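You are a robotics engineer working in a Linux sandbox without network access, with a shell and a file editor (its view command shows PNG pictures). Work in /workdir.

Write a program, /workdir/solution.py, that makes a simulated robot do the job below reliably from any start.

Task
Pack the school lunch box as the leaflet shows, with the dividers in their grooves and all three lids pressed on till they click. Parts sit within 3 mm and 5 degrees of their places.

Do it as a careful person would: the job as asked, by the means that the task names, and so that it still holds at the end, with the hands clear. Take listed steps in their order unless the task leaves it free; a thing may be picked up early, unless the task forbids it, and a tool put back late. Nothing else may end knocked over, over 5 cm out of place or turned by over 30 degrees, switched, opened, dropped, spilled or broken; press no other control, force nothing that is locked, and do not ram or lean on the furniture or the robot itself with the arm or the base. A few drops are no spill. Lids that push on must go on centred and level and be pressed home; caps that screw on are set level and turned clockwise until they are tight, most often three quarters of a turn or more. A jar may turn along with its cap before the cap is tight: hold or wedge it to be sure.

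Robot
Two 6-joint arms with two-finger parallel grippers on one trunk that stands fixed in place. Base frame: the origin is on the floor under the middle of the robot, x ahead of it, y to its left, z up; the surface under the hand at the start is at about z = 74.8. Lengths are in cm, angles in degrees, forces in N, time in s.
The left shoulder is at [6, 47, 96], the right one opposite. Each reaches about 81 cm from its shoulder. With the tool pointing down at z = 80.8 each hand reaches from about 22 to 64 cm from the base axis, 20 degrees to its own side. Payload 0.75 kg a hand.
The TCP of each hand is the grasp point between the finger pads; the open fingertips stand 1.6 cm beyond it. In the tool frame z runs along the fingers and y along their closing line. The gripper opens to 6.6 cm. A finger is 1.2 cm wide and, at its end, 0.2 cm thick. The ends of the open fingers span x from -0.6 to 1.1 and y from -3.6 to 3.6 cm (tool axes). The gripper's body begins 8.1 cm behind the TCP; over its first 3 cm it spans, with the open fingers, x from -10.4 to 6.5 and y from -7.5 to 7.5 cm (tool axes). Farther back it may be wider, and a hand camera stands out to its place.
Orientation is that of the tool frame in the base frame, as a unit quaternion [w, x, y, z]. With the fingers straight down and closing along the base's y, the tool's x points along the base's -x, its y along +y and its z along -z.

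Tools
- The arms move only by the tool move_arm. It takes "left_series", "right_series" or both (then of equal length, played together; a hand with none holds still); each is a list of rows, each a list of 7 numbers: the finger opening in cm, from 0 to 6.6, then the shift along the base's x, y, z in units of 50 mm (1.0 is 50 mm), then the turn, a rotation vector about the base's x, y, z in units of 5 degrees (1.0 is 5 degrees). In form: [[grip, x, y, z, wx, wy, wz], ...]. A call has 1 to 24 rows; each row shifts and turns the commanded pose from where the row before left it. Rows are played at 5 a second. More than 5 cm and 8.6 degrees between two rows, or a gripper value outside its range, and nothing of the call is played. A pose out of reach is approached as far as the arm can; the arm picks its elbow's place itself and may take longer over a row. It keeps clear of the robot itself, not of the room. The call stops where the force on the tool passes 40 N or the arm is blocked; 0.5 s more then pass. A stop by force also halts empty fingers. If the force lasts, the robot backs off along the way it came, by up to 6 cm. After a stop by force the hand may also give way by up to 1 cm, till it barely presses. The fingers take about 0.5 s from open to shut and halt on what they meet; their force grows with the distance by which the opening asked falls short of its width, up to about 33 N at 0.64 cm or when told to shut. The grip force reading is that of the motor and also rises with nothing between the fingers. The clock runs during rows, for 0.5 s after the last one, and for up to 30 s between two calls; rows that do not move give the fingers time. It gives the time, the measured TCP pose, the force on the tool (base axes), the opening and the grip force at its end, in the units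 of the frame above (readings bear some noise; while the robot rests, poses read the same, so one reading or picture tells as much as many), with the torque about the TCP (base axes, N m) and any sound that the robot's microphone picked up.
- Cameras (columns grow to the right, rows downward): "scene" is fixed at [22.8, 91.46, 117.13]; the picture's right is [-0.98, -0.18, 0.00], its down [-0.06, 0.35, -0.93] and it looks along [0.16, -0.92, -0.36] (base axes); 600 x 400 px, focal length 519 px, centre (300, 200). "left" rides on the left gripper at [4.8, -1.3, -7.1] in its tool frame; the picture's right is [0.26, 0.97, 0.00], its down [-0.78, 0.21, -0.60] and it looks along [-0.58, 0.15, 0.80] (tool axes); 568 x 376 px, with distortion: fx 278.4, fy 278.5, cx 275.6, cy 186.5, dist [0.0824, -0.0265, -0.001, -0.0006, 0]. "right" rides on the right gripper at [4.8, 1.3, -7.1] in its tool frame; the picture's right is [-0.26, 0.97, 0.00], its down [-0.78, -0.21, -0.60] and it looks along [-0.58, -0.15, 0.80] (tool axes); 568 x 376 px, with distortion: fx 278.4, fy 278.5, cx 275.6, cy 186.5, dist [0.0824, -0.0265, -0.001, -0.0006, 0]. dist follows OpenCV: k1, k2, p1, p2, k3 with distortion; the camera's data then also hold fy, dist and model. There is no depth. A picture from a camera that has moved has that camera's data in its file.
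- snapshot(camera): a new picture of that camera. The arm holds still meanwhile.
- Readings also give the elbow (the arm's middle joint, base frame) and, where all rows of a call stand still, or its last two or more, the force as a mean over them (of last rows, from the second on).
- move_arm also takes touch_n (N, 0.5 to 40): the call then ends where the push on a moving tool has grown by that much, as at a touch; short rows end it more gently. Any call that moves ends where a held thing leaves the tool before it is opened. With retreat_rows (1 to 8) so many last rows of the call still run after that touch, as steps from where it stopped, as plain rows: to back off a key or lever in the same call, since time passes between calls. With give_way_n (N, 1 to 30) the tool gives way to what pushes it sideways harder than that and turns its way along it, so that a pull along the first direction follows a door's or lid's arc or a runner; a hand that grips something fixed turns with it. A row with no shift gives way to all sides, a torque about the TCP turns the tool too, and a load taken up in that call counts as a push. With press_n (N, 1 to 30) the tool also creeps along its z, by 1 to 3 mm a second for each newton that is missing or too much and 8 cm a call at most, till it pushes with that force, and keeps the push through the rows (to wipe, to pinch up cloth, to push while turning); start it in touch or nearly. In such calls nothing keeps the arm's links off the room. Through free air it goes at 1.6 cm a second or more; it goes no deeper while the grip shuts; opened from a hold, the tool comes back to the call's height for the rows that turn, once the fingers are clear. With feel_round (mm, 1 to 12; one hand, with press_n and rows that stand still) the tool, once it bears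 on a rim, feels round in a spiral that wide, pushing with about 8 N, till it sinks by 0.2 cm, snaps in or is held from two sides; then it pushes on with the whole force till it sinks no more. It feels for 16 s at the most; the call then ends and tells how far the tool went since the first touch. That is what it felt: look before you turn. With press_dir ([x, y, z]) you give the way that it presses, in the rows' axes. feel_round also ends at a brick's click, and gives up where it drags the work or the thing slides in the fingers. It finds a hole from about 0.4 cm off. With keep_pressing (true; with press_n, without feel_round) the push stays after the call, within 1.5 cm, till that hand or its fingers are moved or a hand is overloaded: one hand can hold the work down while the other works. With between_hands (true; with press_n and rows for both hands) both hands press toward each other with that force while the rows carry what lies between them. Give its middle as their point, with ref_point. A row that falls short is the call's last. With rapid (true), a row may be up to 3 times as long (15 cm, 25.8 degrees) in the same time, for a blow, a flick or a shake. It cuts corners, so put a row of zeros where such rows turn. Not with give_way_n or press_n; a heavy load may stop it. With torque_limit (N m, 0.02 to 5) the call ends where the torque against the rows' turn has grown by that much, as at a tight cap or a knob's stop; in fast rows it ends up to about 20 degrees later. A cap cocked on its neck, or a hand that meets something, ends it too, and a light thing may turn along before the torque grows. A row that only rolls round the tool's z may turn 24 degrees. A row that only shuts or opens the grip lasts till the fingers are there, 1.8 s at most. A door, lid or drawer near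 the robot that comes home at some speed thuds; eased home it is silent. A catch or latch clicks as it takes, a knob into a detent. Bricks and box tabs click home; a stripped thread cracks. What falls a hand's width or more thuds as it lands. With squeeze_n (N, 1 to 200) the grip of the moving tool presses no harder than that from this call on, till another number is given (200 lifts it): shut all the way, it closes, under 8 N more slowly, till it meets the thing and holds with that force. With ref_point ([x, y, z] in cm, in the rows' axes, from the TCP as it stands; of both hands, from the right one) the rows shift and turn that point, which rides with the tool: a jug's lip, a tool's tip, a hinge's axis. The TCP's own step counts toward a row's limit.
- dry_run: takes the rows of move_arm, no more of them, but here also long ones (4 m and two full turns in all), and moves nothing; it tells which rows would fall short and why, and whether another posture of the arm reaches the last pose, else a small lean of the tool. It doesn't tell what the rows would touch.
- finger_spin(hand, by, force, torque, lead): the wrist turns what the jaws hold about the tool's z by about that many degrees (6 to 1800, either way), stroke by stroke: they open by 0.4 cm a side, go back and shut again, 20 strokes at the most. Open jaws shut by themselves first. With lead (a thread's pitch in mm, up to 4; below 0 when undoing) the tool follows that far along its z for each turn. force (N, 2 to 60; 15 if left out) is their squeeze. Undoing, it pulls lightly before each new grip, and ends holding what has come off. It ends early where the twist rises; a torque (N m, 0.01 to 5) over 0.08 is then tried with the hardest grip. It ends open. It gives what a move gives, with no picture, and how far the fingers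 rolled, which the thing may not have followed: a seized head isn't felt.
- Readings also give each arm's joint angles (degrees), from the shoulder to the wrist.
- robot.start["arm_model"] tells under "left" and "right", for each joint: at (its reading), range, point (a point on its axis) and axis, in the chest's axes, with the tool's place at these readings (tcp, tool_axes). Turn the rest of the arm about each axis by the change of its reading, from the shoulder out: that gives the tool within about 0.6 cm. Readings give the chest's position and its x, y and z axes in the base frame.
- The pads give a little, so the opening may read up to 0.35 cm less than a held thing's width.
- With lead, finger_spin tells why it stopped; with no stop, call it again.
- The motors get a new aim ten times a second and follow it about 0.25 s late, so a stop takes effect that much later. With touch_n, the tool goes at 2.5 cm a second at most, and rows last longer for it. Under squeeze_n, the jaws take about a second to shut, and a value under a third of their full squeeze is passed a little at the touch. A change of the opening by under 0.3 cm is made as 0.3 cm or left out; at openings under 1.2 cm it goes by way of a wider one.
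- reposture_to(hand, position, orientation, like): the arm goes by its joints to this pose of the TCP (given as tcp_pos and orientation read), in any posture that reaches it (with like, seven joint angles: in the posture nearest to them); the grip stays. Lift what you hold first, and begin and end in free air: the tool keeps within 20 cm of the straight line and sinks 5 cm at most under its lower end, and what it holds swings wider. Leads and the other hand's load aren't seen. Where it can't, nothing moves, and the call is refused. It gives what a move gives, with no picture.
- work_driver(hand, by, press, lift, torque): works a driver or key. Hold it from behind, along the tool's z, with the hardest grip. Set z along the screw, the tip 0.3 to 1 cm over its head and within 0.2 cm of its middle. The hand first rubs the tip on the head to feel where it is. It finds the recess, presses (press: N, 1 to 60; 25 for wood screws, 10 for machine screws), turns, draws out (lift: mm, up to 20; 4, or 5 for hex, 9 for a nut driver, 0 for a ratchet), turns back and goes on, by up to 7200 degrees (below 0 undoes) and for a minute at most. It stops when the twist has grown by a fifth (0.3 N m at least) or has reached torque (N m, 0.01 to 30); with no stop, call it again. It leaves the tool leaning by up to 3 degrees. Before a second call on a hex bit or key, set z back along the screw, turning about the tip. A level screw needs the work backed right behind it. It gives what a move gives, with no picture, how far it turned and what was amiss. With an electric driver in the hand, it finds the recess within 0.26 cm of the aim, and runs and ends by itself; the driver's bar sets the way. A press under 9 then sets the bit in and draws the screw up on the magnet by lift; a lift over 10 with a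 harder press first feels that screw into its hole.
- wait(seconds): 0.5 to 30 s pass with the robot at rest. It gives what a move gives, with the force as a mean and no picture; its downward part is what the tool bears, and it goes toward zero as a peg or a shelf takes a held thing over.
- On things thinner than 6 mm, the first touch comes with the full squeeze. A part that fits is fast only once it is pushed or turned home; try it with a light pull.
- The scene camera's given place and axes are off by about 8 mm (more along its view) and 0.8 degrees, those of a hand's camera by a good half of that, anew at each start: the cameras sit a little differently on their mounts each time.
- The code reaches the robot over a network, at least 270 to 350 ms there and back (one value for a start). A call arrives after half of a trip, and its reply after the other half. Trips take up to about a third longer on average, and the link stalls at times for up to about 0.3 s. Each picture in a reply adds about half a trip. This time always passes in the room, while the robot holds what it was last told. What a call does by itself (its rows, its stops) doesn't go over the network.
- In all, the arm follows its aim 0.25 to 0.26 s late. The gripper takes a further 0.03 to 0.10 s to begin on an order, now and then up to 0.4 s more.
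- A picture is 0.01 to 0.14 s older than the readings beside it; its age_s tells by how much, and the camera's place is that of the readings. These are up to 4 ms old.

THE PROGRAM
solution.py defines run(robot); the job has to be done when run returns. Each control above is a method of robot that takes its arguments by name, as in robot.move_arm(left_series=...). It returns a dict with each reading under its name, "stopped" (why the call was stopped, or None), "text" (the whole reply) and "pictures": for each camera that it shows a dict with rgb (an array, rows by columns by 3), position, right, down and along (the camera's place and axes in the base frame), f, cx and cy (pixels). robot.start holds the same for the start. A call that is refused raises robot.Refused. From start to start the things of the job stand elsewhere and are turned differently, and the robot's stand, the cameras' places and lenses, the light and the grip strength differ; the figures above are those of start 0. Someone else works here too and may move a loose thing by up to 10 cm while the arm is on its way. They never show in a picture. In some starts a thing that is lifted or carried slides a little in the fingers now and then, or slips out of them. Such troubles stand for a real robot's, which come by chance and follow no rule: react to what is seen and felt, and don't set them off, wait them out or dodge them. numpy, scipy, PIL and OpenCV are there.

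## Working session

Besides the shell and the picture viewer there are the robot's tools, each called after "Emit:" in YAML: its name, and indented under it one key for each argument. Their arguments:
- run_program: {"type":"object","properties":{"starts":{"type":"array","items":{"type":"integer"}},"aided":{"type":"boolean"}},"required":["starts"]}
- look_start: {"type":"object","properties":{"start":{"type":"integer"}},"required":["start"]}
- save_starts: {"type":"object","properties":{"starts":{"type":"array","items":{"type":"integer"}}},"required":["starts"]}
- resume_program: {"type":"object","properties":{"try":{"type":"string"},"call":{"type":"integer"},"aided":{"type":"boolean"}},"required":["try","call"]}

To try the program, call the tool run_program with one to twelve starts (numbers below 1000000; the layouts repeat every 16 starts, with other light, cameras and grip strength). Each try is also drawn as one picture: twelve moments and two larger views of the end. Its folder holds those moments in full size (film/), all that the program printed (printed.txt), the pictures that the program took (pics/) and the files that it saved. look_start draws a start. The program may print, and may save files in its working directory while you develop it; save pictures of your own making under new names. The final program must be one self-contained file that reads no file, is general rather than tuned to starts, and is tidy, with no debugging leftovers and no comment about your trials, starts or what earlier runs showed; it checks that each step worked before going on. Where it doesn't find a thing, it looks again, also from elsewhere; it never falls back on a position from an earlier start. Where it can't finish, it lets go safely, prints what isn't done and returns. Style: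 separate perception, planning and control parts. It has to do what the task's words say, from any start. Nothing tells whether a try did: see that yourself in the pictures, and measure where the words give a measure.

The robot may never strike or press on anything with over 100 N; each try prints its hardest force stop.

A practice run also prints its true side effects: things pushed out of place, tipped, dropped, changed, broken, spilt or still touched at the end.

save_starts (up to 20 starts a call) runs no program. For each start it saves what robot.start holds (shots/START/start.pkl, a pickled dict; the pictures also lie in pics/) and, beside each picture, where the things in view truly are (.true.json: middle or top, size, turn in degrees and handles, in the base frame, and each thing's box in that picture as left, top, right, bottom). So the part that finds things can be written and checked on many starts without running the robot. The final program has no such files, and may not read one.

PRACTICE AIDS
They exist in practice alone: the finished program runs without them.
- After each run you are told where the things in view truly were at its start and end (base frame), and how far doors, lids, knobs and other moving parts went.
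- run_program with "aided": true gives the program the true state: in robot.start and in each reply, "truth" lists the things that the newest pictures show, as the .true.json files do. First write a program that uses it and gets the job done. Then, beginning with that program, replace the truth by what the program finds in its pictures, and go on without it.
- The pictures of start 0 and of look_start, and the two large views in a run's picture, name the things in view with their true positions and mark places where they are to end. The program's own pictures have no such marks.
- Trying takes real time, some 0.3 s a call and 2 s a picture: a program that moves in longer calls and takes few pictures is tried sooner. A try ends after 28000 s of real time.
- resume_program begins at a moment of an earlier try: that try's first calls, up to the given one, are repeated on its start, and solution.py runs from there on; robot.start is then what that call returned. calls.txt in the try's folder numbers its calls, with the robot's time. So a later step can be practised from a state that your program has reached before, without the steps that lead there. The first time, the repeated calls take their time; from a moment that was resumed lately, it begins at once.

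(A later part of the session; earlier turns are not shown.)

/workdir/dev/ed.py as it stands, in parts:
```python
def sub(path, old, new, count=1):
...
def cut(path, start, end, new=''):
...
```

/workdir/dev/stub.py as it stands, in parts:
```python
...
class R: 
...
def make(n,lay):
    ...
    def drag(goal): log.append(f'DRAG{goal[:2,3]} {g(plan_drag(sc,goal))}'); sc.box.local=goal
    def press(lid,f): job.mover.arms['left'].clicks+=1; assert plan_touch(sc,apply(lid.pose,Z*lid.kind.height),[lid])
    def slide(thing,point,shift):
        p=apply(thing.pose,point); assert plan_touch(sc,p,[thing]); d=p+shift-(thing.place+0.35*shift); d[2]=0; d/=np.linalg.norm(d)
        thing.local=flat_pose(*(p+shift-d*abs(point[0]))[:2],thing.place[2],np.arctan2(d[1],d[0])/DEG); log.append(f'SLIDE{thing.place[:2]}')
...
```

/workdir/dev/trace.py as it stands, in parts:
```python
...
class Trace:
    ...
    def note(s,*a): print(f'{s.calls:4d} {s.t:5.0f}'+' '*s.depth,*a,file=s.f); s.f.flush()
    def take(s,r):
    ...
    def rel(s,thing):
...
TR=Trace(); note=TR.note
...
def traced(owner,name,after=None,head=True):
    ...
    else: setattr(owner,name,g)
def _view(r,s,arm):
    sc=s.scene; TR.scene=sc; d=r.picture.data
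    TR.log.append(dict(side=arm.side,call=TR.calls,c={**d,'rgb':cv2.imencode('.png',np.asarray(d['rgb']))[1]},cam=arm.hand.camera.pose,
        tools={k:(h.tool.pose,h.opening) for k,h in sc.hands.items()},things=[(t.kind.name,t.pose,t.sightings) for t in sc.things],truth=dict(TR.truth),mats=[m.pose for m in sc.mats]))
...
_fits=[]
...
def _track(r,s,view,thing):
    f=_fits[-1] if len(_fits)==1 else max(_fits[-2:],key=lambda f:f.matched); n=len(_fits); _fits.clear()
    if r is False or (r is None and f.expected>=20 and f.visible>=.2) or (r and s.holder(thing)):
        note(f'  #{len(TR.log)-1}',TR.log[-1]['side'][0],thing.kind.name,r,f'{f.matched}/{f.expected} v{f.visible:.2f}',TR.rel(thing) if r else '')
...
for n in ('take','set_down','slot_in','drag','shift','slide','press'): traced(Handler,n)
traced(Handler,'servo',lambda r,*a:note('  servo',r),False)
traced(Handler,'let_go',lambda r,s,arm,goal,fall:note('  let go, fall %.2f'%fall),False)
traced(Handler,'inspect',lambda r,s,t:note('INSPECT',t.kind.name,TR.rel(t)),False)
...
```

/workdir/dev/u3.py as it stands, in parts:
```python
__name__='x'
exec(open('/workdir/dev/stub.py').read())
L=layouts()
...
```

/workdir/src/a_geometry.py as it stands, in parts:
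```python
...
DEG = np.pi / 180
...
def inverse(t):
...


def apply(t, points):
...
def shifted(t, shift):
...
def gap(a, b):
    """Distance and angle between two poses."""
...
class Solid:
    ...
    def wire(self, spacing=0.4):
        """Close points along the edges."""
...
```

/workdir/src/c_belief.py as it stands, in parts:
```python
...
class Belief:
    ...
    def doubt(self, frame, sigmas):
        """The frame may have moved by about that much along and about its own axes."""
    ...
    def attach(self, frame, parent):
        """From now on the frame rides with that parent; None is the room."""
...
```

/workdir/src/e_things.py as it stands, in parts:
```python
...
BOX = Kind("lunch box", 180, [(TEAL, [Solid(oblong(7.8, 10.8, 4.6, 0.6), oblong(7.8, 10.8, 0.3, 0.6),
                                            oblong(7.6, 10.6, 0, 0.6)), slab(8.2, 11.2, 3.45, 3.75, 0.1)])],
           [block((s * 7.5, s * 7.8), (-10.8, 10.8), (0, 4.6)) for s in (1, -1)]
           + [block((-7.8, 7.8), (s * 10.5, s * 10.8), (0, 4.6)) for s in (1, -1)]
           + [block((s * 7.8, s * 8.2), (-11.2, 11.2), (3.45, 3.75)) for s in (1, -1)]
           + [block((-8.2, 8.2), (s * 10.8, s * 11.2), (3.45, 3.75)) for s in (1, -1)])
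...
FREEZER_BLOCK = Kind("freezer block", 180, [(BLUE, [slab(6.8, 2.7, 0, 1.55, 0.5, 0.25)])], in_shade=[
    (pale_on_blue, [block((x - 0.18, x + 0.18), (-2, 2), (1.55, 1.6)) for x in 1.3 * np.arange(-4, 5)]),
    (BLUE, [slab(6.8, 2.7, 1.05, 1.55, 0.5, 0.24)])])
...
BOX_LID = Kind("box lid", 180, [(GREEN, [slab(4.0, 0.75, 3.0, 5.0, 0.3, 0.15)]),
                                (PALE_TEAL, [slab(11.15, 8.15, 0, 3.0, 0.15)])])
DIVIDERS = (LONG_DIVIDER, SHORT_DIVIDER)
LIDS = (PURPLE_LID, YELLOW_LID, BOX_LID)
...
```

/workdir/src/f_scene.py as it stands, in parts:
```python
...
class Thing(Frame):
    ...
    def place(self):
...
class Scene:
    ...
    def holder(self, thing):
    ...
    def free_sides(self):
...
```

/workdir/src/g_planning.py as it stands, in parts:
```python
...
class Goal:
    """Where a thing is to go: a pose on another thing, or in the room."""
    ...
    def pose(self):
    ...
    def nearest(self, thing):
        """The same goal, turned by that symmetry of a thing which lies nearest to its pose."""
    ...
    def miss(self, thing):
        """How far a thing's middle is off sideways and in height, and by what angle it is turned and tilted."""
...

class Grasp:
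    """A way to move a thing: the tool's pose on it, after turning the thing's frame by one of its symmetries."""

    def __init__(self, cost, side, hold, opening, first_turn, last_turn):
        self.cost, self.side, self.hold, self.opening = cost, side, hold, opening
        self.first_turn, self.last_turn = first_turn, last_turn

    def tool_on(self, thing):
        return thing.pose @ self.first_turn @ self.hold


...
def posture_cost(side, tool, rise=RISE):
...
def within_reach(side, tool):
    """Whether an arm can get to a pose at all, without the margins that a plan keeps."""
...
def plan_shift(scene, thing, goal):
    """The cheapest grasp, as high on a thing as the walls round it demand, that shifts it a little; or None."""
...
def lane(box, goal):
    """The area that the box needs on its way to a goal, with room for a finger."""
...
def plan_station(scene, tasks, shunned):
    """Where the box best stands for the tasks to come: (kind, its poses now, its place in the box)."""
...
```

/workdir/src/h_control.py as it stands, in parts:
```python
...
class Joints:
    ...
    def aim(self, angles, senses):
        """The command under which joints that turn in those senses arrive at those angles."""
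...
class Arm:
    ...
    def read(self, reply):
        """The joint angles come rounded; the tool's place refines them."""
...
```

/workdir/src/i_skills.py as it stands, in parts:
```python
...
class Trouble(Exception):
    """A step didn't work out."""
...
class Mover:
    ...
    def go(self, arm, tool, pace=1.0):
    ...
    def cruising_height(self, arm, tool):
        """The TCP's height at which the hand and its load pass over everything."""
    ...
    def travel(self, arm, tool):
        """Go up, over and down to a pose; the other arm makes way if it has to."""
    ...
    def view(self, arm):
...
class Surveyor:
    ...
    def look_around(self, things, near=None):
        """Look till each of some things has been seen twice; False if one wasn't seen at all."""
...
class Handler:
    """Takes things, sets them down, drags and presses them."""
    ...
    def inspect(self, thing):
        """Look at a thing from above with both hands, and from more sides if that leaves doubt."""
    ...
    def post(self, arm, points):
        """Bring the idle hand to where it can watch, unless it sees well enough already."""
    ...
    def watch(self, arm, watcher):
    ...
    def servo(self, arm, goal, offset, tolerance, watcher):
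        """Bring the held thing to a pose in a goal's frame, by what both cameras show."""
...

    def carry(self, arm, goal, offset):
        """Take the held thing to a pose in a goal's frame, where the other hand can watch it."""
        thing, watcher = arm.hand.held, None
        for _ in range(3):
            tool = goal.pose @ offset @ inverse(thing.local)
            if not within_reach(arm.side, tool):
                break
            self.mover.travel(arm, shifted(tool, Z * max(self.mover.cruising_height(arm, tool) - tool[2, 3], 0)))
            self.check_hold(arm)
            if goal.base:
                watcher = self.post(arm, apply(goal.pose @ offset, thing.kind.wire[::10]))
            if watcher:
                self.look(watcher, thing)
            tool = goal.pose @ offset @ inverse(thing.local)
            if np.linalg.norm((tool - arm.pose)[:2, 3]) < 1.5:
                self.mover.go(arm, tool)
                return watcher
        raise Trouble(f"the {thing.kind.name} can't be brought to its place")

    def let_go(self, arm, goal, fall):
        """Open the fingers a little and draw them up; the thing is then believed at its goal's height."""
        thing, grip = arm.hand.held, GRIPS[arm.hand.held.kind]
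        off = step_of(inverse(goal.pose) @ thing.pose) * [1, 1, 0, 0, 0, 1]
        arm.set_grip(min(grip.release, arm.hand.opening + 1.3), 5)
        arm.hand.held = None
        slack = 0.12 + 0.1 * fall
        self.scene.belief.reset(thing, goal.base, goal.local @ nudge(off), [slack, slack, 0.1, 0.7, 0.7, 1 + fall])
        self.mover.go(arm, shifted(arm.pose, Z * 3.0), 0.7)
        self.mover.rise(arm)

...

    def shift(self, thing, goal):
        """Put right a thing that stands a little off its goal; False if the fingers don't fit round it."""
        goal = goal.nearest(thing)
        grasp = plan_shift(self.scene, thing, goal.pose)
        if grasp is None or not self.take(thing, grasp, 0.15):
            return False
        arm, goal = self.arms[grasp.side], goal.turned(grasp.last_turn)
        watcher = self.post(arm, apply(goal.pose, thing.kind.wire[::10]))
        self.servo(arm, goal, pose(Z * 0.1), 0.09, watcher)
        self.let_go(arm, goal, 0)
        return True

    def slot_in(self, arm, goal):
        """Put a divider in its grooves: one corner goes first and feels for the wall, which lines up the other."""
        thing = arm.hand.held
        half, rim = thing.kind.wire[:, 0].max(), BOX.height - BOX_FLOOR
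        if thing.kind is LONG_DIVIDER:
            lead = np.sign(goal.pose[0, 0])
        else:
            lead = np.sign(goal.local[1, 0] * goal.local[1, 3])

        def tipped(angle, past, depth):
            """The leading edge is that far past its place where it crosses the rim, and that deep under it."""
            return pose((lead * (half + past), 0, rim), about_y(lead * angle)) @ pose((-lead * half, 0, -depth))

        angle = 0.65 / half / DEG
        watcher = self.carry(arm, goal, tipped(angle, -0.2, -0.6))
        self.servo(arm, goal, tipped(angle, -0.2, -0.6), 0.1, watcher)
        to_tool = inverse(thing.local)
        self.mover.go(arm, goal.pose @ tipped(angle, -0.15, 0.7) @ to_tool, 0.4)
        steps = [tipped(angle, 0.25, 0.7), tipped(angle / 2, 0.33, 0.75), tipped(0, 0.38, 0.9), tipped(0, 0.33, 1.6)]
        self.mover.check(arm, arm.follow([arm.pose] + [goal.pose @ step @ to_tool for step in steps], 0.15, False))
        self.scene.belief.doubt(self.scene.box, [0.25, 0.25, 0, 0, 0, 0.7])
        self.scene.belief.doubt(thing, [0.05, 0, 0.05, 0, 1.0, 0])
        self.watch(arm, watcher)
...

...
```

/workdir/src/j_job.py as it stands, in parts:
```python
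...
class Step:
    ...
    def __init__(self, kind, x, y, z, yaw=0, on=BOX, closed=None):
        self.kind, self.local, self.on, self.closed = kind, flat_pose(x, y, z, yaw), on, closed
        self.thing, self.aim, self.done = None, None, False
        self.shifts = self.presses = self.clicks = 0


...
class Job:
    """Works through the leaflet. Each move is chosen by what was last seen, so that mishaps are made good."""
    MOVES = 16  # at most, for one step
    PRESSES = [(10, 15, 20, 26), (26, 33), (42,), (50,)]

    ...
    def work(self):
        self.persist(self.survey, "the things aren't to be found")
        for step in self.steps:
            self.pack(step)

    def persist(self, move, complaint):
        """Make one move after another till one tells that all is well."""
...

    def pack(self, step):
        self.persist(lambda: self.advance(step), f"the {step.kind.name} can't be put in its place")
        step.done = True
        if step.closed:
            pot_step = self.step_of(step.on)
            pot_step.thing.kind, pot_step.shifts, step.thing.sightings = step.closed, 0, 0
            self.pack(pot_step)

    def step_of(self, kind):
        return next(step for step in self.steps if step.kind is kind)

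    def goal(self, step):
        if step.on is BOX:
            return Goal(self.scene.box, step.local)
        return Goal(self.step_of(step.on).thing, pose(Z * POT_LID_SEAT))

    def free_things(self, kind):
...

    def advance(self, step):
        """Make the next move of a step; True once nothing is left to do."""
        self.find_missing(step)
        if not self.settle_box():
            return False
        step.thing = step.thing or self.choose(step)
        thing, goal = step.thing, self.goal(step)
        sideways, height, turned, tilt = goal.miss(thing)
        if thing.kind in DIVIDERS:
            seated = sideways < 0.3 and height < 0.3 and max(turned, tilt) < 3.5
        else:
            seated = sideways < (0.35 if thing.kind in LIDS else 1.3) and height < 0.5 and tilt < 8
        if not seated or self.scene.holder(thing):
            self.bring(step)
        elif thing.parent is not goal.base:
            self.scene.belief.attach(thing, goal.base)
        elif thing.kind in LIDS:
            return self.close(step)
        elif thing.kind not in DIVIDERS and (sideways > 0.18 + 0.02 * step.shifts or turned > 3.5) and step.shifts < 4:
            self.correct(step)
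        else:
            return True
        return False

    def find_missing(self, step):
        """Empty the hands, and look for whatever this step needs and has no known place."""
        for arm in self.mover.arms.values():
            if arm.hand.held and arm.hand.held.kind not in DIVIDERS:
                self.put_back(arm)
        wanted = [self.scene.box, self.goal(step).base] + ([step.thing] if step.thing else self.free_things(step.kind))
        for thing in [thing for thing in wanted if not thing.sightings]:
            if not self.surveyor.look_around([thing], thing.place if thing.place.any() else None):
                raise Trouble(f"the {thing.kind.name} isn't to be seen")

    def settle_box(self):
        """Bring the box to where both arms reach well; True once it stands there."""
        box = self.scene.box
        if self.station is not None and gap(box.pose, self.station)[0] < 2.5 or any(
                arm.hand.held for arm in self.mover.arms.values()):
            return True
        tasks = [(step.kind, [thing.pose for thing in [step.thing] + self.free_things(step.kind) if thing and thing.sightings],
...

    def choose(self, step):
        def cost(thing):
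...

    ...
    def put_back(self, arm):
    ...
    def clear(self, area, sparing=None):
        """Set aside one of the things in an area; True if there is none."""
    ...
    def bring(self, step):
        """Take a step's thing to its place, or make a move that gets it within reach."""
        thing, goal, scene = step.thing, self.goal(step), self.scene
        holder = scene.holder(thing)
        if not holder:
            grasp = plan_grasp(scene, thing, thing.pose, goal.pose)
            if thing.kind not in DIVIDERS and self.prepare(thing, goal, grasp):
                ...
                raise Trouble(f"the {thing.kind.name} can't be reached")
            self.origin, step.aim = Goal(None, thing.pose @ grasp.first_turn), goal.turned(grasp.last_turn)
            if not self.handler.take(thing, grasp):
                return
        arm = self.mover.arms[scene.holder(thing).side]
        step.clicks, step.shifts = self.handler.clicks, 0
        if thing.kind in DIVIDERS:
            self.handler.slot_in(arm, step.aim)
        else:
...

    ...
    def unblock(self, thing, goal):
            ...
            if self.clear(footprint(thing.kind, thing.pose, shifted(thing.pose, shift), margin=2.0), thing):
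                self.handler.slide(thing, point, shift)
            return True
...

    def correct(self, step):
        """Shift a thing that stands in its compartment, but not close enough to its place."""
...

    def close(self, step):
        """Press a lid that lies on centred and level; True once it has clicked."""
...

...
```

```bash
cd /workdir && python3 - <<'EOF'
import sys; sys.path.insert(0,'dev')
from ed import *
cut('i_','    def carry(','    def let_go','''    def carry(self, arm, goal, offset):
        """Take the held thing to a pose in a goal's frame, where the other hand can watch it."""
        thing, box = arm.hand.held, self.scene.box
        for attempt in range(4):
            tool = goal.pose @ offset @ inverse(thing.local)
            if not within_reach(arm.side, tool):
                break
            self.mover.travel(arm, shifted(tool, Z * max(self.mover.cruising_height(arm, tool) - tool[2, 3], 0)))
            watcher = goal.base and self.post(arm, apply(goal.pose @ offset, thing.kind.wire[::10]))
            sightings = box.sightings
            self.watch(arm, watcher)
            tool = goal.pose @ offset @ inverse(thing.local)
            if goal.base and box.sightings == sightings and not attempt:
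                self.inspect(box)
            elif np.linalg.norm((tool - arm.pose)[:2, 3]) < 1.5:
                self.mover.go(arm, tool)
                return watcher
        raise Trouble(f"the {thing.kind.name} can't be brought to its place")

''')
cut('i_','    def shift(self','    def slot_in','''    def shift(self, thing, grasp, goal):
        """Put right a thing that stands a little off its goal."""
        if self.take(thing, grasp, 0.15):
            arm = self.arms[grasp.side]
            self.servo(arm, goal, pose(Z * 0.1), 0.08, self.post(arm, apply(goal.pose, thing.kind.wire[::10])))
            self.let_go(arm, goal, 0)
            self.inspect(thing)

''')
sub('j_','''        self.thing, self.aim, self.done = None, None, False
        self.shifts = self.presses = self.clicks = 0
''','''        self.thing = self.aim = None
        self.done = self.stale = False
        self.tries = self.shifts = self.presses = self.clicks = 0
''')
sub('j_','MOVES = 16','MOVES = 24')
sub('j_','''        for step in self.steps:
            self.pack(step)

''','''        for step in self.steps[:-1]:
            self.pack(step)
        for step in self.steps:
            if step.on is BOX and step.kind not in DIVIDERS + (FREEZER_BLOCK, BOX_LID):
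                self.check_again(step)
        self.pack(self.steps[-1])

''')
cut('j_','    def pack(self','    def step_of','''    def pack(self, step):
        self.persist(lambda: self.advance(step), f"the {step.kind.name} can't be put in its place")
        sideways, _, turned, _ = self.goal(step).miss(step.thing)
        step.done = step.kind in LIDS or sideways < 0.3 and turned < 5
        if step.closed:
            pot_step = self.step_of(step.on)
            pot_step.thing.kind, step.thing.sightings = step.closed, 0
            self.check_again(pot_step)

    def check_again(self, step):
        """Look anew at a packed thing, which later work may have nudged, and put it right."""
        step.stale, step.shifts = True, 0
        self.scene.belief.doubt(step.thing, [0.15, 0.15, 0, 0, 0, 1.0 * bool(step.kind.period)])
        self.pack(step)

''')
cut('j_','    def advance(self','    def choose(','''    def advance(self, step):
        """Make the next move of a step; True once nothing is left to do."""
        self.free_hands(step)
        self.find_missing(step)
        if not self.settle_box(step):
            return False
        step.thing = step.thing or self.choose(step)
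        thing, goal = step.thing, self.goal(step)
        sideways, _, turned, _ = goal.miss(thing)
        if step.stale:
            step.stale = False
            self.handler.inspect(thing)
        elif self.scene.holder(thing) or not goal.holds(thing):
            self.bring(step)
        elif thing.parent is not goal.base:
            self.scene.belief.attach(thing, goal.base)
        elif thing.kind in LIDS:
            return self.close(step)
        elif thing.kind not in DIVIDERS and (sideways > 0.19 + 0.015 * step.shifts or turned > 3.5) and step.shifts < 5:
            self.correct(step)
        else:
            return True
        return False

    def on_its_way(self, step):
        """Whether a step's thing is held so that the hand can take it to its place."""
        hand = step.thing and step.tries and self.scene.holder(step.thing)
        return hand and posture_cost(hand.side, step.aim.pose @ inverse(step.thing.local), 4) < np.inf

    def free_hands(self, step):
        """Put back what is held and isn't worth another try. A divider, which doesn't stand by itself, is kept."""
        for arm in self.mover.arms.values():
            if arm.hand.held and arm.hand.held.kind not in DIVIDERS and not self.on_its_way(step):
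                self.put_back(arm)

    def find_missing(self, step):
        """Look for whatever this step needs and has no known place."""
        wanted = [self.scene.box, self.goal(step).base] + ([step.thing] if step.thing else self.free_things(step.kind))
        for thing in [thing for thing in dict.fromkeys(wanted) if not thing.sightings]:
            if not self.surveyor.look_around([thing], thing.place if thing.place.any() else None):
                raise Trouble(f"the {thing.kind.name} isn't to be seen")

    def settle_box(self, step):
        """Bring the box to where both arms reach well; True once it stands there."""
        box, busy = self.scene.box, len(self.scene.free_sides()) < 2
        if self.on_its_way(step) or self.station is not None and gap(box.pose, self.station)[0] < (0.7 if busy else 2.5):
            return True
        if not busy:
            tasks = [(task.kind, [thing.pose for thing in [task.thing] + self.free_things(task.kind)
                                  if thing and thing.sightings], task.local) for task in self.steps if not task.done]
            self.station = plan_station(self.scene, [task for task in tasks if task[1]], self.shunned)
        if gap(box.pose, self.station)[0] < 0.1:
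            return True
        if self.clear(lane(box, self.station)):
            self.handler.drag(self.station)
        return False

''')
sub('j_','''            if not self.handler.take(thing, grasp):
                return
        arm = self.mover.arms[scene.holder(thing).side]
        step.clicks, step.shifts = self.handler.clicks, 0
''','''            if not self.handler.take(thing, grasp):
                return
            step.tries = self.MOVES if thing.kind in DIVIDERS else 3
        arm = self.mover.arms[scene.holder(thing).side]
        step.clicks, step.shifts, step.tries = self.handler.clicks, 0, max(step.tries - 1, 0)
''')
sub('j_','''        holder = scene.holder(thing)
        if not holder:
            grasp =''','''        if not scene.holder(thing):
            step.tries = 0
            grasp =''')
sub('j_','''            self.origin, step.aim = Goal(None, thing.pose @ grasp.first_turn), goal.turned(grasp.last_turn)
''','''            self.origin, step.aim = Goal(thing.parent, thing.local @ grasp.first_turn), goal.turned(grasp.last_turn)
''')
sub('j_','''                self.handler.slide(thing, point, shift)''','''                self.handler.slide(thing, point, Goal(None, shifted(thing.pose @ pose(point), shift)), 1.5)''')
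cut('j_','        thing, goal = step.thing, self.goal(step)\n        step.shifts += 1','    def close(','''        thing, goal = step.thing, self.goal(step).nearest(step.thing)
        step.shifts, step.tries = step.shifts + 1, 0
        if thing.kind is FREEZER_BLOCK:
            self.handler.slide(thing, Z * thing.kind.height, goal, 0.09)
            return
        grasp = plan_shift(self.scene, thing, goal.pose)
        if grasp:
            self.origin = goal.turned(grasp.last_turn)
            self.handler.shift(thing, grasp, self.origin)

''')
sub('g_','''

class Grasp:''','''
    def holds(self, thing):
        """Whether a thing sits in its grooves, its compartment or on its rim, if not yet exactly."""
        sideways, height, turned, tilt = self.miss(thing)
        if thing.kind in DIVIDERS:
            return sideways < 0.3 and height < 0.3 and max(turned, tilt) < 3.5
        if thing.kind in LIDS:
            return sideways < 0.35 and height + 0.6 * thing.kind.radius * tilt * DEG < 0.6
        return sideways < 1.3 and height < 0.5 and tilt < 8


class Grasp:''')
sub('g_','    def holds(self, thing):','    def seats(self, thing):')
sub('j_','goal.holds(thing)','goal.seats(thing)')
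EOF
python3 - <<'EOF'
s=open('/workdir/dev/stub.py').read()
s=s.replace('def slide(thing,point,shift):\n        p=apply(thing.pose,point);','def slide(thing,point,goal,tol):\n        p=apply(thing.pose,point); shift=goal.pose[:3,3]-p;')
open('/workdir/dev/stub.py','w').write(s)
s=open('/workdir/dev/trace.py').read()
s=s.replace("traced(Handler,'servo',lambda r,*a:note('  servo',r),False)","traced(Handler,'servo',lambda r,s,arm,goal,off,*a:note('  servo',step_of(inverse(goal.pose@off)@arm.hand.held.pose)),False)\ntraced(Handler,'seat')")
s=s.replace("traced(Handler,'let_go',lambda r,s,arm,goal,fall:note('  let go, fall %.2f'%fall),False)","""_let_go=Handler.let_go
def let_go(s,arm,goal,fall):
    t=arm.hand.held
    if goal.base: s.mover.view(arm) if DEVLOOK else 0; note('LETGO',t.kind.name,'fall %.2f'%fall,TR.rel(t))
    _let_go(s,arm,goal,fall)
Handler.let_go=let_go; DEVLOOK=True""")
s=s.replace("if r is False or (r is None and f.expected>=20 and f.visible>=.2)","if r is False or (r is None and f.expected>=(20 if f.visible>.2 else 55))")
s=s.replace("else max(_fits[-2:],key=lambda f:f.matched)","else max(_fits[-3:],key=lambda f:f.matched)")
s=s.replace("def _view(r,s,arm):\n","def _view(r,s,arm):\n    _fits.clear()\n")
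open('/workdir/dev/trace.py','w').write(s)
EOF
(python3 dev/stub.py 0 1 2 3 4 5 6 7 > tmp/s1.txt 2>&1 &  python3 dev/stub.py 8 9 10 11 12 13 14 15 > tmp/s2.txt 2>&1; wait); cat tmp/s1.txt tmp/s2.txt | cut -c1-520
```

```text
0 16s sw:r3/l15->ASIDE[ 56.5 -33. ] | DRAG[35.5 -0.2] l0/l5 | long d:l1/l5 | long d:l4/l25 | short d:l0/l5 | short d:l3/l30 | freezer block:r12/l25 | sw:r3/l20 | sw:r1/l10 | P pot:r2/l35 | Y pot:r1/l25 | P pot lid:r3/l35 | Y pot lid:r2/l25 | muffin:r0/l5 | satsuma:r2/l-0 | box lid:l1/l20
1 11s long d:l1/l-0 | long d:l1/l10 | short d:l0/l-0 | short d:l2/l20 | freezer block:r7/l30->ASIDE[30.5 11. ] | freezer block:l8/l5 | sw:l3/l20 | sw:r1/l15->ASIDE[30.5  1. ] | sw:l1/l10 | P pot:l5/l45 | Y pot:r0/l15->ASIDE[30.5  1. ] | Y pot:l0/l10 | P pot lid:r1/l15->ASIDE[30.5  1. ] | P pot lid:l0/l10 | Y pot lid:r0/l10->ASIDE[30.5  1. ] | Y pot lid:l0/l5 | muffin:l8/l40 | satsuma:r9/l30 | box lid:l1/l10
2 9s satsuma:l0/l10->ASIDE[35.5 18. ] | DRAG[40.5  0.8] l1/l15 | long d:l1/l10 | long d:l4/l30 | short d:l0/l10 | short d:l4/l35 | freezer block:r19/l35 | sw:r5/l30 | sw:r3/l15 | P pot:r4/l40 | Y pot:r2/l35 | P pot lid:r5/l40 | Y pot lid:r3/l30 | muffin:r1/l15 | satsuma:l7/l20 | box lid:l2/l25
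3 17s P pot:r0/l15->ASIDE[ 48.5 -17. ] | DRAG[35.5 -0.2] l0/l5 | long d:l1/l5 | long d:l3/l25 | short d:l0/l5 | short d:l3/l30 | freezer block:r12/l25 | sw:r4/l-15 | sw:r4/l5 | P pot:r2/l35 | Y pot:r1/l25 | P pot lid:r3/l30 | Y pot lid:r2/l25 | muffin:r0/l5 | satsuma:r2/l-0 | box lid:l1/l20
4 17s muffin:r0/l-0->ASIDE[ 40.5 -23. ] | DRAG[35.5 -0.2] l0/l5 | long d:l1/l5 | long d:l4/l-20 | short d:l0/l5 | short d:l3/l30 | freezer block:r12/l25 | sw:r3/l15 | sw:r4/l-0 | P pot:r2/l35 | Y pot:r1/l25 | P pot lid:r3/l30 | Y pot lid:r2/l25 | muffin:r0/l5 | satsuma:r2/l-0 | box lid:l1/l20
5 17s DRAG[35.5  1.8] l0/l5 | long d:l1/l-0 | long d:l3/l-15 | short d:l0/l-0 | short d:l2/l25 | freezer block:r12/l25 | sw:r4/l20 | sw:r2/l10 | P pot:r3/l35 | Y pot:r2/l30 | P pot lid:r4/l35 | Y pot lid:r2/l25 | muffin:r1/l5 | satsuma:r2/l-0 | box lid:l1/l15
6 17s sw:r0/l-0->ASIDE[ 40.5 -17. ] | DRAG[35.5 -0.2] l0/l5 | long d:l1/l5 | long d:l4/l-20 | short d:l0/l-0 | short d:l3/l30 | freezer block:r12/l25 | sw:r3/l20 | sw:r2/l-10 | P pot:r2/l35 | Y pot:r1/l25 | P pot lid:r3/l30 | Y pot lid:r2/l25 | muffin:r1/l5 | satsuma:r2/l-0 | box lid:l1/l20
7 15s sw:r0/l-0->ASIDE[ 36.5 -18. ] | DRAG[35.5 -0.2] l0/l5 | long d:l1/l5 | long d:l4/l25 | short d:l0/l5 | short d:l3/l30 | freezer block:r11/l25 | sw:r3/l20 | sw:r1/l-10 | P pot:r2/l35 | Y pot:r1/l25 | P pot lid:r3/l30 | Y pot lid:r2/l25 | muffin:r0/l5 | satsuma:r2/l-0 | box lid:l1/l20
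8 17s P pot:r0/l10->ASIDE[ 48.5 -17. ] | DRAG[35.5 -0.2] l0/l5 | long d:l1/l5 | long d:l4/l25 | short d:l0/l5 | short d:l3/l30 | freezer block:r12/l25 | sw:r3/l-15 | sw:r4/l-0 | P pot:r2/l35 | Y pot:r1/l25 | P pot lid:r3/l30 | Y pot lid:r2/l25 | muffin:r0/l5 | satsuma:r2/l-0 | box lid:l1/l20
9 26s DRAG[36.5 -0.2] r1/l-5 | long d:l1/l10 | long d:l4/l-20 | short d:l0/l5 | short d:l3/l30 | freezer block:r11/l15 | sw:r3/l20 | sw:r2/l10 | P pot:r4/l30 | Y pot:r1/l25 | P pot lid:r3/l35 | Y pot lid:r2/l25 | muffin:r1/l5 | satsuma:r2/l-0 | box lid:l1/l20
10 18s sw:r1/l-10->ASIDE[ 54.5 -27. ] | DRAG[40.5 -2.2] r2/l-10 | long d:l2/l20 | long d:l6/l35 | short d:l1/l15 | short d:l5/l40 | freezer block:r14/l25 | sw:r4/l20 | sw:r3/l-20 | P pot:r3/l35 | Y pot:r1/l30 | P pot lid:r4/l35 | Y pot lid:r2/l25 | muffin:r1/l5 | satsuma:r2/l-0 | box lid:l3/l35
11 16s satsuma:r0/l-0->ASIDE[ 45.5 -25. ] | DRAG[40.5 -2.2] l2/l20 | long d:l2/l20 | long d:l6/l35 | short d:l1/l15 | short d:l5/l40 | freezer block:r14/l25 | sw:r3/l20 | sw:r5/l-25 | P pot:r3/l35 | Y pot:r2/l30 | P pot lid:r3/l35 | Y pot lid:r2/l25 | muffin:r1/l5 | satsuma:r2/l-0 | box lid:l3/l30
12 7s sw:r1/l25->ASIDE[ 50.5 -26. ] | DRAG[45.5 12.8] l2/l20 | long d:l1/l-0 | long d:l1/l10 | short d:l0/l-0 | short d:l2/l20 | Y pot:r1/l25->ASIDE[40.5 -4. ] | P pot:r2/l35->ASIDE[48.5 -4. ] | SLIDE[ 62.87 -19.82] | Y pot:l2/l30->ASIDE[59.5 21. ] | P pot:l3/l40->ASIDE[59.5 12. ] | freezer block:r3/l35->ASIDE[44.5 -4. ] | freezer block:l16/l30 | sw:r2/l-20->ASIDE[40.5 -4. ] | sw:l4/l30 | sw:r1/l15->ASIDE[40.5 -4. ] | sw:l4/l25 | P pot:l3/l35 | Y pot:l1/l25 | P pot lid:r3/l30->ASIDE[40.5 -4. ] | P pot lid:l2/l30 | 
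13 17s satsuma:r0/l10->ASIDE[ 37.5 -12. ] | DRAG[35.5  4.8] l0/l5 | long d:l1/l-0 | long d:l1/l-10 | short d:l0/l-0 | short d:l1/l20 | freezer block:r15/l25 | sw:r6/l25 | sw:r4/l-15 | P pot:l2/l30 | Y pot:r3/l35 | P pot lid:r5/l45 | Y pot lid:r4/l35 | muffin:r1/l15 | satsuma:r3/l-0 | box lid:l1/l10
14 7s long d:l1/l-0 | long d:l1/l10 | short d:l0/l-0 | short d:l2/l20 | freezer block:r9/l40->ASIDE[30.5 17. ] | freezer block:l8/l5 | sw:l2/l10 | sw:r1/l10->ASIDE[30.5  1. ] | sw:l1/l10 | P pot:l5/l45 | Y pot:r0/l15->ASIDE[30.5  1. ] | Y pot:l0/l10 | P pot lid:r1/l15->ASIDE[30.5  1. ] | P pot lid:l0/l10 | Y pot lid:l4/l40 | muffin:r9/l40 | satsuma:r9/l30 | box lid:l1/l10
15 29s satsuma:r0/l-0->ASIDE[ 44.5 -26. ] | P pot:r0/l5->ASIDE[ 47.5 -46. ] | DRAG[35.5 -2.2] r1/l-5 | long d:l1/l10 | long d:l5/l30 | short d:l0/l5 | short d:l3/l35 | freezer block:r10/l15 | sw:r2/l10 | sw:r5/l40 | P pot:r2/l30 | Y pot:r1/l25 | P pot lid:r2/l30 | Y pot lid:r2/l20 | muffin:r0/l5 | satsuma:r2/l-0 | box lid:l2/l25
```

```bash
cd /workdir && ls && wc -l src/*.py dev/trace.py && cat dev/build.sh && cat dev/nt.sh && cat tmp/s2.txt | cut -c1-900 | tail -20
```

```text
backup
dev
pics
runs
shots
solution.py
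src
src_old
start0
tmp
truths.txt
view
   167 src/a_geometry.py
   113 src/b_kinematics.py
   152 src/c_belief.py
   191 src/d_pictures.py
   125 src/e_things.py
   342 src/f_scene.py
   449 src/g_planning.py
   143 src/h_control.py
   476 src/i_skills.py
   278 src/j_job.py
   117 dev/trace.py
  2553 total
#!/bin/bash
cd /workdir
cat src/*.py dev/trace.py "$@" > solution.py && python3 -m py_compile solution.py && rm -rf __pycache__
#!/bin/bash
# nt.sh run from to : notes without routine tracking lines
awk -v a=$2 -v b=$3 '$1>=a && $1<=b' /workdir/runs/$1/notes.txt | grep -v "servo\|  go \| True [0-9]*/\| None [0-9]*/\|  grip .* 0 -> 0.0\|^ *[0-9]* *[0-9]* DONE" | sed 's/the commanded pose is now the measured one//; s/  */ /g' | cut -c1-${4:-170}
8 17s P pot:r0/l10->ASIDE[ 48.5 -17. ] | DRAG[35.5 -0.2] l0/l5 | long d:l1/l5 | long d:l4/l25 | short d:l0/l5 | short d:l3/l30 | freezer block:r12/l25 | sw:r3/l-15 | sw:r4/l-0 | P pot:r2/l35 | Y pot:r1/l25 | P pot lid:r3/l30 | Y pot lid:r2/l25 | muffin:r0/l5 | satsuma:r2/l-0 | box lid:l1/l20
9 26s DRAG[36.5 -0.2] r1/l-5 | long d:l1/l10 | long d:l4/l-20 | short d:l0/l5 | short d:l3/l30 | freezer block:r11/l15 | sw:r3/l20 | sw:r2/l10 | P pot:r4/l30 | Y pot:r1/l25 | P pot lid:r3/l35 | Y pot lid:r2/l25 | muffin:r1/l5 | satsuma:r2/l-0 | box lid:l1/l20
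10 18s sw:r1/l-10->ASIDE[ 54.5 -27. ] | DRAG[40.5 -2.2] r2/l-10 | long d:l2/l20 | long d:l6/l35 | short d:l1/l15 | short d:l5/l40 | freezer block:r14/l25 | sw:r4/l20 | sw:r3/l-20 | P pot:r3/l35 | Y pot:r1/l30 | P pot lid:r4/l35 | Y pot lid:r2/l25 | muffin:r1/l5 | satsuma:r2/l-0 | box lid:l3/l35
11 16s satsuma:r0/l-0->ASIDE[ 45.5 -25. ] | DRAG[40.5 -2.2] l2/l20 | long d:l2/l20 | long d:l6/l35 | short d:l1/l15 | short d:l5/l40 | freezer block:r14/l25 | sw:r3/l20 | sw:r5/l-25 | P pot:r3/l35 | Y pot:r2/l30 | P pot lid:r3/l35 | Y pot lid:r2/l25 | muffin:r1/l5 | satsuma:r2/l-0 | box lid:l3/l30
12 7s sw:r1/l25->ASIDE[ 50.5 -26. ] | DRAG[45.5 12.8] l2/l20 | long d:l1/l-0 | long d:l1/l10 | short d:l0/l-0 | short d:l2/l20 | Y pot:r1/l25->ASIDE[40.5 -4. ] | P pot:r2/l35->ASIDE[48.5 -4. ] | SLIDE[ 62.87 -19.82] | Y pot:l2/l30->ASIDE[59.5 21. ] | P pot:l3/l40->ASIDE[59.5 12. ] | freezer block:r3/l35->ASIDE[44.5 -4. ] | freezer block:l16/l30 | sw:r2/l-20->ASIDE[40.5 -4. ] | sw:l4/l30 | sw:r1/l15->ASIDE[40.5 -4. ] | sw:l4/l25 | P pot:l3/l35 | Y pot:l1/l25 | P pot lid:r3/l30->ASIDE[40.5 -4. ] | P pot lid:l2/l30 | Y pot lid:r1/l15->ASIDE[40.5 -4. ] | Y pot lid:l2/l25 | muffin:r8/l40 | satsuma:r8/l30 | box lid:l4/l15
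13 17s satsuma:r0/l10->ASIDE[ 37.5 -12. ] | DRAG[35.5  4.8] l0/l5 | long d:l1/l-0 | long d:l1/l-10 | short d:l0/l-0 | short d:l1/l20 | freezer block:r15/l25 | sw:r6/l25 | sw:r4/l-15 | P pot:l2/l30 | Y pot:r3/l35 | P pot lid:r5/l45 | Y pot lid:r4/l35 | muffin:r1/l15 | satsuma:r3/l-0 | box lid:l1/l10
14 7s long d:l1/l-0 | long d:l1/l10 | short d:l0/l-0 | short d:l2/l20 | freezer block:r9/l40->ASIDE[30.5 17. ] | freezer block:l8/l5 | sw:l2/l10 | sw:r1/l10->ASIDE[30.5  1. ] | sw:l1/l10 | P pot:l5/l45 | Y pot:r0/l15->ASIDE[30.5  1. ] | Y pot:l0/l10 | P pot lid:r1/l15->ASIDE[30.5  1. ] | P pot lid:l0/l10 | Y pot lid:l4/l40 | muffin:r9/l40 | satsuma:r9/l30 | box lid:l1/l10
15 29s satsuma:r0/l-0->ASIDE[ 44.5 -26. ] | P pot:r0/l5->ASIDE[ 47.5 -46. ] | DRAG[35.5 -2.2] r1/l-5 | long d:l1/l10 | long d:l5/l30 | short d:l0/l5 | short d:l3/l35 | freezer block:r10/l15 | sw:r2/l10 | sw:r5/l40 | P pot:r2/l30 | Y pot:r1/l25 | P pot lid:r2/l30 | Y pot lid:r2/l20 | muffin:r0/l5 | satsuma:r2/l-0 | box lid:l2/l25
```

```bash
cd /workdir && cat src/j_job.py
```

```text
# =============================================================================
# The job
# =============================================================================
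class Step:
    """A step of the leaflet: a kind, and its place in the box, whose x points away from the robot."""

    def __init__(self, kind, x, y, z, yaw=0, on=BOX, closed=None):
        self.kind, self.local, self.on, self.closed = kind, flat_pose(x, y, z, yaw), on, closed
        self.thing = self.aim = None
        self.done = self.stale = False
        self.tries = self.shifts = self.presses = self.clicks = 0


def leaflet():
    on_block, on_pot = BOX_FLOOR + FREEZER_BLOCK.height, BOX_FLOOR + POT_LID_SEAT
    return [Step(LONG_DIVIDER, 0, 3.6, BOX_FLOOR), Step(LONG_DIVIDER, 0, -3.6, BOX_FLOOR, 180),
            Step(SHORT_DIVIDER, 0, 7.125, BOX_FLOOR, 90), Step(SHORT_DIVIDER, 0, -7.125, BOX_FLOOR, 90),
            Step(FREEZER_BLOCK, 0, 0, BOX_FLOOR),
            Step(SANDWICH, 3.5, 0, on_block), Step(SANDWICH, -3.5, 0, on_block),
            Step(PURPLE_POT, 3.83, 7.13, BOX_FLOOR), Step(YELLOW_POT, -3.83, 7.13, BOX_FLOOR),
            Step(PURPLE_LID, 3.83, 7.13, on_pot, on=PURPLE_POT, closed=CLOSED_PURPLE_POT),
            Step(YELLOW_LID, -3.83, 7.13, on_pot, on=YELLOW_POT, closed=CLOSED_YELLOW_POT),
            Step(MUFFIN, 3.83, -7.13, BOX_FLOOR), Step(SATSUMA, -3.83, -7.13, BOX_FLOOR),
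            Step(BOX_LID, 0, 0, 3.9, 90)]


class Job:
    """Works through the leaflet. Each move is chosen by what was last seen, so that mishaps are made good."""
    MOVES = 24  # at most, for one step
    PRESSES = [(10, 15, 20, 26), (26, 33), (42,), (50,)]

    def __init__(self, robot):
        self.steps = leaflet()
        self.scene = Scene([step.kind for step in self.steps])
        self.mover = Mover(robot, self.scene)
        self.surveyor, self.handler = Surveyor(self.mover), Handler(self.mover)
        self.station = self.tray = self.origin = None
        self.shunned = []

    def work(self):
        self.persist(self.survey, "the things aren't to be found")
        for step in self.steps[:-1]:
            self.pack(step)
        for step in self.steps:
            if step.on is BOX and step.kind not in DIVIDERS + (FREEZER_BLOCK, BOX_LID):
                self.check_again(step)
        self.pack(self.steps[-1])

    def persist(self, move, complaint):
        """Make one move after another till one tells that all is well."""
        for _ in range(self.MOVES):
            try:
                if move():
                    return
            except Trouble as trouble:
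                print(f"Going on after a mishap: {trouble}.")
        raise Trouble(complaint)

    def survey(self):
        self.surveyor.begin()
        stands = [thing.place for thing in self.scene.known() if thing.kind in DIVIDERS + (BOX_LID,)]
        if stands:
            self.tray = min(self.scene.mats, key=lambda mat: np.linalg.norm(mat.place - np.mean(stands, 0)))
        return bool(stands)

    def pack(self, step):
        self.persist(lambda: self.advance(step), f"the {step.kind.name} can't be put in its place")
        sideways, _, turned, _ = self.goal(step).miss(step.thing)
        step.done = step.kind in LIDS or sideways < 0.3 and turned < 5
        if step.closed:
            pot_step = self.step_of(step.on)
            pot_step.thing.kind, step.thing.sightings = step.closed, 0
            self.check_again(pot_step)

    def check_again(self, step):
        """Look anew at a packed thing, which later work may have nudged, and put it right."""
        step.stale, step.shifts = True, 0
        self.scene.belief.doubt(step.thing, [0.15, 0.15, 0, 0, 0, 1.0 * bool(step.kind.period)])
        self.pack(step)

    def step_of(self, kind):
        return next(step for step in self.steps if step.kind is kind)

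    def goal(self, step):
        if step.on is BOX:
            return Goal(self.scene.box, step.local)
        return Goal(self.step_of(step.on).thing, pose(Z * POT_LID_SEAT))

    def free_things(self, kind):
        taken = [step.thing for step in self.steps]
        return [thing for thing in self.scene.parts if thing.kind is kind and thing not in taken]

    def advance(self, step):
        """Make the next move of a step; True once nothing is left to do."""
        self.free_hands(step)
        self.find_missing(step)
        if not self.settle_box(step):
            return False
        step.thing = step.thing or self.choose(step)
        thing, goal = step.thing, self.goal(step)
        sideways, _, turned, _ = goal.miss(thing)
        if step.stale:
            step.stale = False
            self.handler.inspect(thing)
        elif self.scene.holder(thing) or not goal.seats(thing):
            self.bring(step)
        elif thing.parent is not goal.base:
            self.scene.belief.attach(thing, goal.base)
        elif thing.kind in LIDS:
            return self.close(step)
        elif thing.kind not in DIVIDERS and (sideways > 0.19 + 0.015 * step.shifts or turned > 3.5) and step.shifts < 5:
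            self.correct(step)
        else:
            return True
        return False

    def on_its_way(self, step):
        """Whether a step's thing is held so that the hand can take it to its place."""
        hand = step.thing and step.tries and self.scene.holder(step.thing)
        return hand and posture_cost(hand.side, step.aim.pose @ inverse(step.thing.local), 4) < np.inf

    def free_hands(self, step):
        """Put back what is held and isn't worth another try. A divider, which doesn't stand by itself, is kept."""
        for arm in self.mover.arms.values():
            if arm.hand.held and arm.hand.held.kind not in DIVIDERS and not self.on_its_way(step):
                self.put_back(arm)

    def find_missing(self, step):
        """Look for whatever this step needs and has no known place."""
        wanted = [self.scene.box, self.goal(step).base] + ([step.thing] if step.thing else self.free_things(step.kind))
        for thing in [thing for thing in dict.fromkeys(wanted) if not thing.sightings]:
            if not self.surveyor.look_around([thing], thing.place if thing.place.any() else None):
                raise Trouble(f"the {thing.kind.name} isn't to be seen")

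    def settle_box(self, step):
        """Bring the box to where both arms reach well; True once it stands there."""
        box, busy = self.scene.box, len(self.scene.free_sides()) < 2
        if self.on_its_way(step) or self.station is not None and gap(box.pose, self.station)[0] < (0.7 if busy else 2.5):
            return True
        if not busy:
            tasks = [(task.kind, [thing.pose for thing in [task.thing] + self.free_things(task.kind)
                                  if thing and thing.sightings], task.local) for task in self.steps if not task.done]
            self.station = plan_station(self.scene, [task for task in tasks if task[1]], self.shunned)
        if gap(box.pose, self.station)[0] < 0.1:
            return True
        if self.clear(lane(box, self.station)):
            self.handler.drag(self.station)
        return False

    def choose(self, step):
        def cost(thing):
            grasp = plan_grasp(self.scene, thing, thing.pose, self.goal(step).pose)
            return grasp.cost if grasp else 100 + transfer_costs(thing.kind, thing.pose, self.goal(step).pose)[0]
        things = self.free_things(step.kind)
        return min(things, key=cost) if len(things) > 1 else things[0]

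    def keep_free(self):
        """The areas where nothing is to be set down."""
        return [footprint(MAT, self.tray.pose), lane(self.scene.box, self.station)]

    def move_to(self, thing, spot, grasp):
        self.origin = Goal(None, thing.pose @ grasp.first_turn)
        if self.handler.take(thing, grasp):
            self.handler.set_down(self.mover.arms[grasp.side], Goal(None, spot @ grasp.last_turn), 2.0)

    def put_back(self, arm):
        self.handler.set_down(arm, self.origin, 2.0)

    def clear(self, area, sparing=None):
        """Set aside one of the things in an area; True if there is none."""
        things = [thing for thing in in_the_way(self.scene, area) if thing is not sparing]
        plans = [(plan_rest(self.scene, thing, self.station @ self.step_of(thing.kind).local, self.keep_free() + [area],
                            gone=[self.scene.box, *self.scene.packed()]), thing) for thing in things]
        if plans:
            (_, spot, grasp), thing = min(plans, key=lambda plan: plan[0][0])
            if grasp is None:
                raise Trouble(f"the {thing.kind.name} is in the way and can't be set aside")
            self.move_to(thing, spot, grasp)
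        return not plans

    def bring(self, step):
        """Take a step's thing to its place, or make a move that gets it within reach."""
        thing, goal, scene = step.thing, self.goal(step), self.scene
        if not scene.holder(thing):
            step.tries = 0
            grasp = plan_grasp(scene, thing, thing.pose, goal.pose)
            if thing.kind not in DIVIDERS and self.prepare(thing, goal, grasp):
                return
            if grasp is None:
                self.shunned, self.station = self.shunned + [scene.box.pose], None
                raise Trouble(f"the {thing.kind.name} can't be reached")
            self.origin, step.aim = Goal(thing.parent, thing.local @ grasp.first_turn), goal.turned(grasp.last_turn)
            if not self.handler.take(thing, grasp):
                return
            step.tries = self.MOVES if thing.kind in DIVIDERS else 3
        arm = self.mover.arms[scene.holder(thing).side]
        step.clicks, step.shifts, step.tries = self.handler.clicks, 0, max(step.tries - 1, 0)
        if thing.kind in DIVIDERS:
            self.handler.slot_in(arm, step.aim)
        else:
            over = 1.3 if thing.kind in LIDS else BOX.height + 0.6 - step.local[2, 3]
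            self.handler.set_down(arm, step.aim, over)
        self.handler.inspect(thing)

    def prepare(self, thing, goal, grasp):
        """Where a grasp is poor or there is none, make a move that allows a better one; False if none does."""
        scene, cost = self.scene, grasp.cost if grasp else np.inf
        if cost < 9:
            return False
        relayed, spot, first = plan_rest(scene, thing, goal.pose, self.keep_free())
        if relayed < NO_WAY_ON and relayed + EXTRA_MOVE + fall_cost(2.3) * (thing.kind is FREEZER_BLOCK) < cost:
            self.move_to(thing, spot, first)
            return True
        return grasp is None and self.unblock(thing, goal)

    def unblock(self, thing, goal):
        """Make a move for a thing that can't be gripped, or can't be handed on; False if there is none."""
        scene = self.scene
        if plan_grasp(scene, thing, thing.pose, thing.pose):
            loose = [part for part in scene.known() if part.kind not in DIVIDERS + (BOX, BOX_LID) and not part.parent]
            relayed, spot, _ = plan_rest(scene, thing, goal.pose, self.keep_free(), loose)
            areas = [footprint(thing.kind, spot, margin=margin) for margin in (2.5, 5)] if relayed < NO_WAY_ON else []
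        elif thing.kind is FREEZER_BLOCK and handling_costs(thing.kind, thing.pose)[0] > 12:
            point, shift = plan_draw(thing)
            if self.clear(footprint(thing.kind, thing.pose, shifted(thing.pose, shift), margin=2.0), thing):
                self.handler.slide(thing, point, Goal(None, shifted(thing.pose @ pose(point), shift)), 1.5)
            return True
        else:
            areas = []
        areas += [footprint(thing.kind, thing.pose, margin=margin) for margin in (3, 7)]
        return not all(self.clear(area, thing) for area in areas)

    def correct(self, step):
        """Shift a thing that stands in its compartment, but not close enough to its place."""
        thing, goal = step.thing, self.goal(step).nearest(step.thing)
        step.shifts, step.tries = step.shifts + 1, 0
        if thing.kind is FREEZER_BLOCK:
            self.handler.slide(thing, Z * thing.kind.height, goal, 0.09)
            return
        grasp = plan_shift(self.scene, thing, goal.pose)
        if grasp:
            self.origin = goal.turned(grasp.last_turn)
            self.handler.shift(thing, grasp, self.origin)

    def close(self, step):
        """Press a lid that lies on centred and level; True once it has clicked."""
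        if self.handler.clicks > step.clicks:
            return True
        if step.presses >= len(self.PRESSES):
            step.presses = 0
            self.bring(step)
            return False
        step.presses += 1
        self.handler.press(step.thing, self.PRESSES[step.presses - 1])
        self.handler.inspect(step.thing)
        return False

    def stand_back(self):
        """Set down whatever is held, and take both hands away."""
        for arm in self.mover.arms.values():
            for move in [self.put_back] * bool(arm.hand.held) + [self.mover.park]:
                try:
                    move(arm)
                except Trouble as trouble:
                    print(f"While standing back, {trouble}.")


def run(robot):
    job = Job(robot)
    try:
        job.work()
    except (Trouble, robot.Refused) as trouble:
        print(f"Giving up: {trouble}.")
    job.stand_back()
    left = [step.kind.name for step in job.steps if not step.done]
    print("Not done: " + ", ".join(left) + "." if left else "The lunch box is packed and closed.")
```

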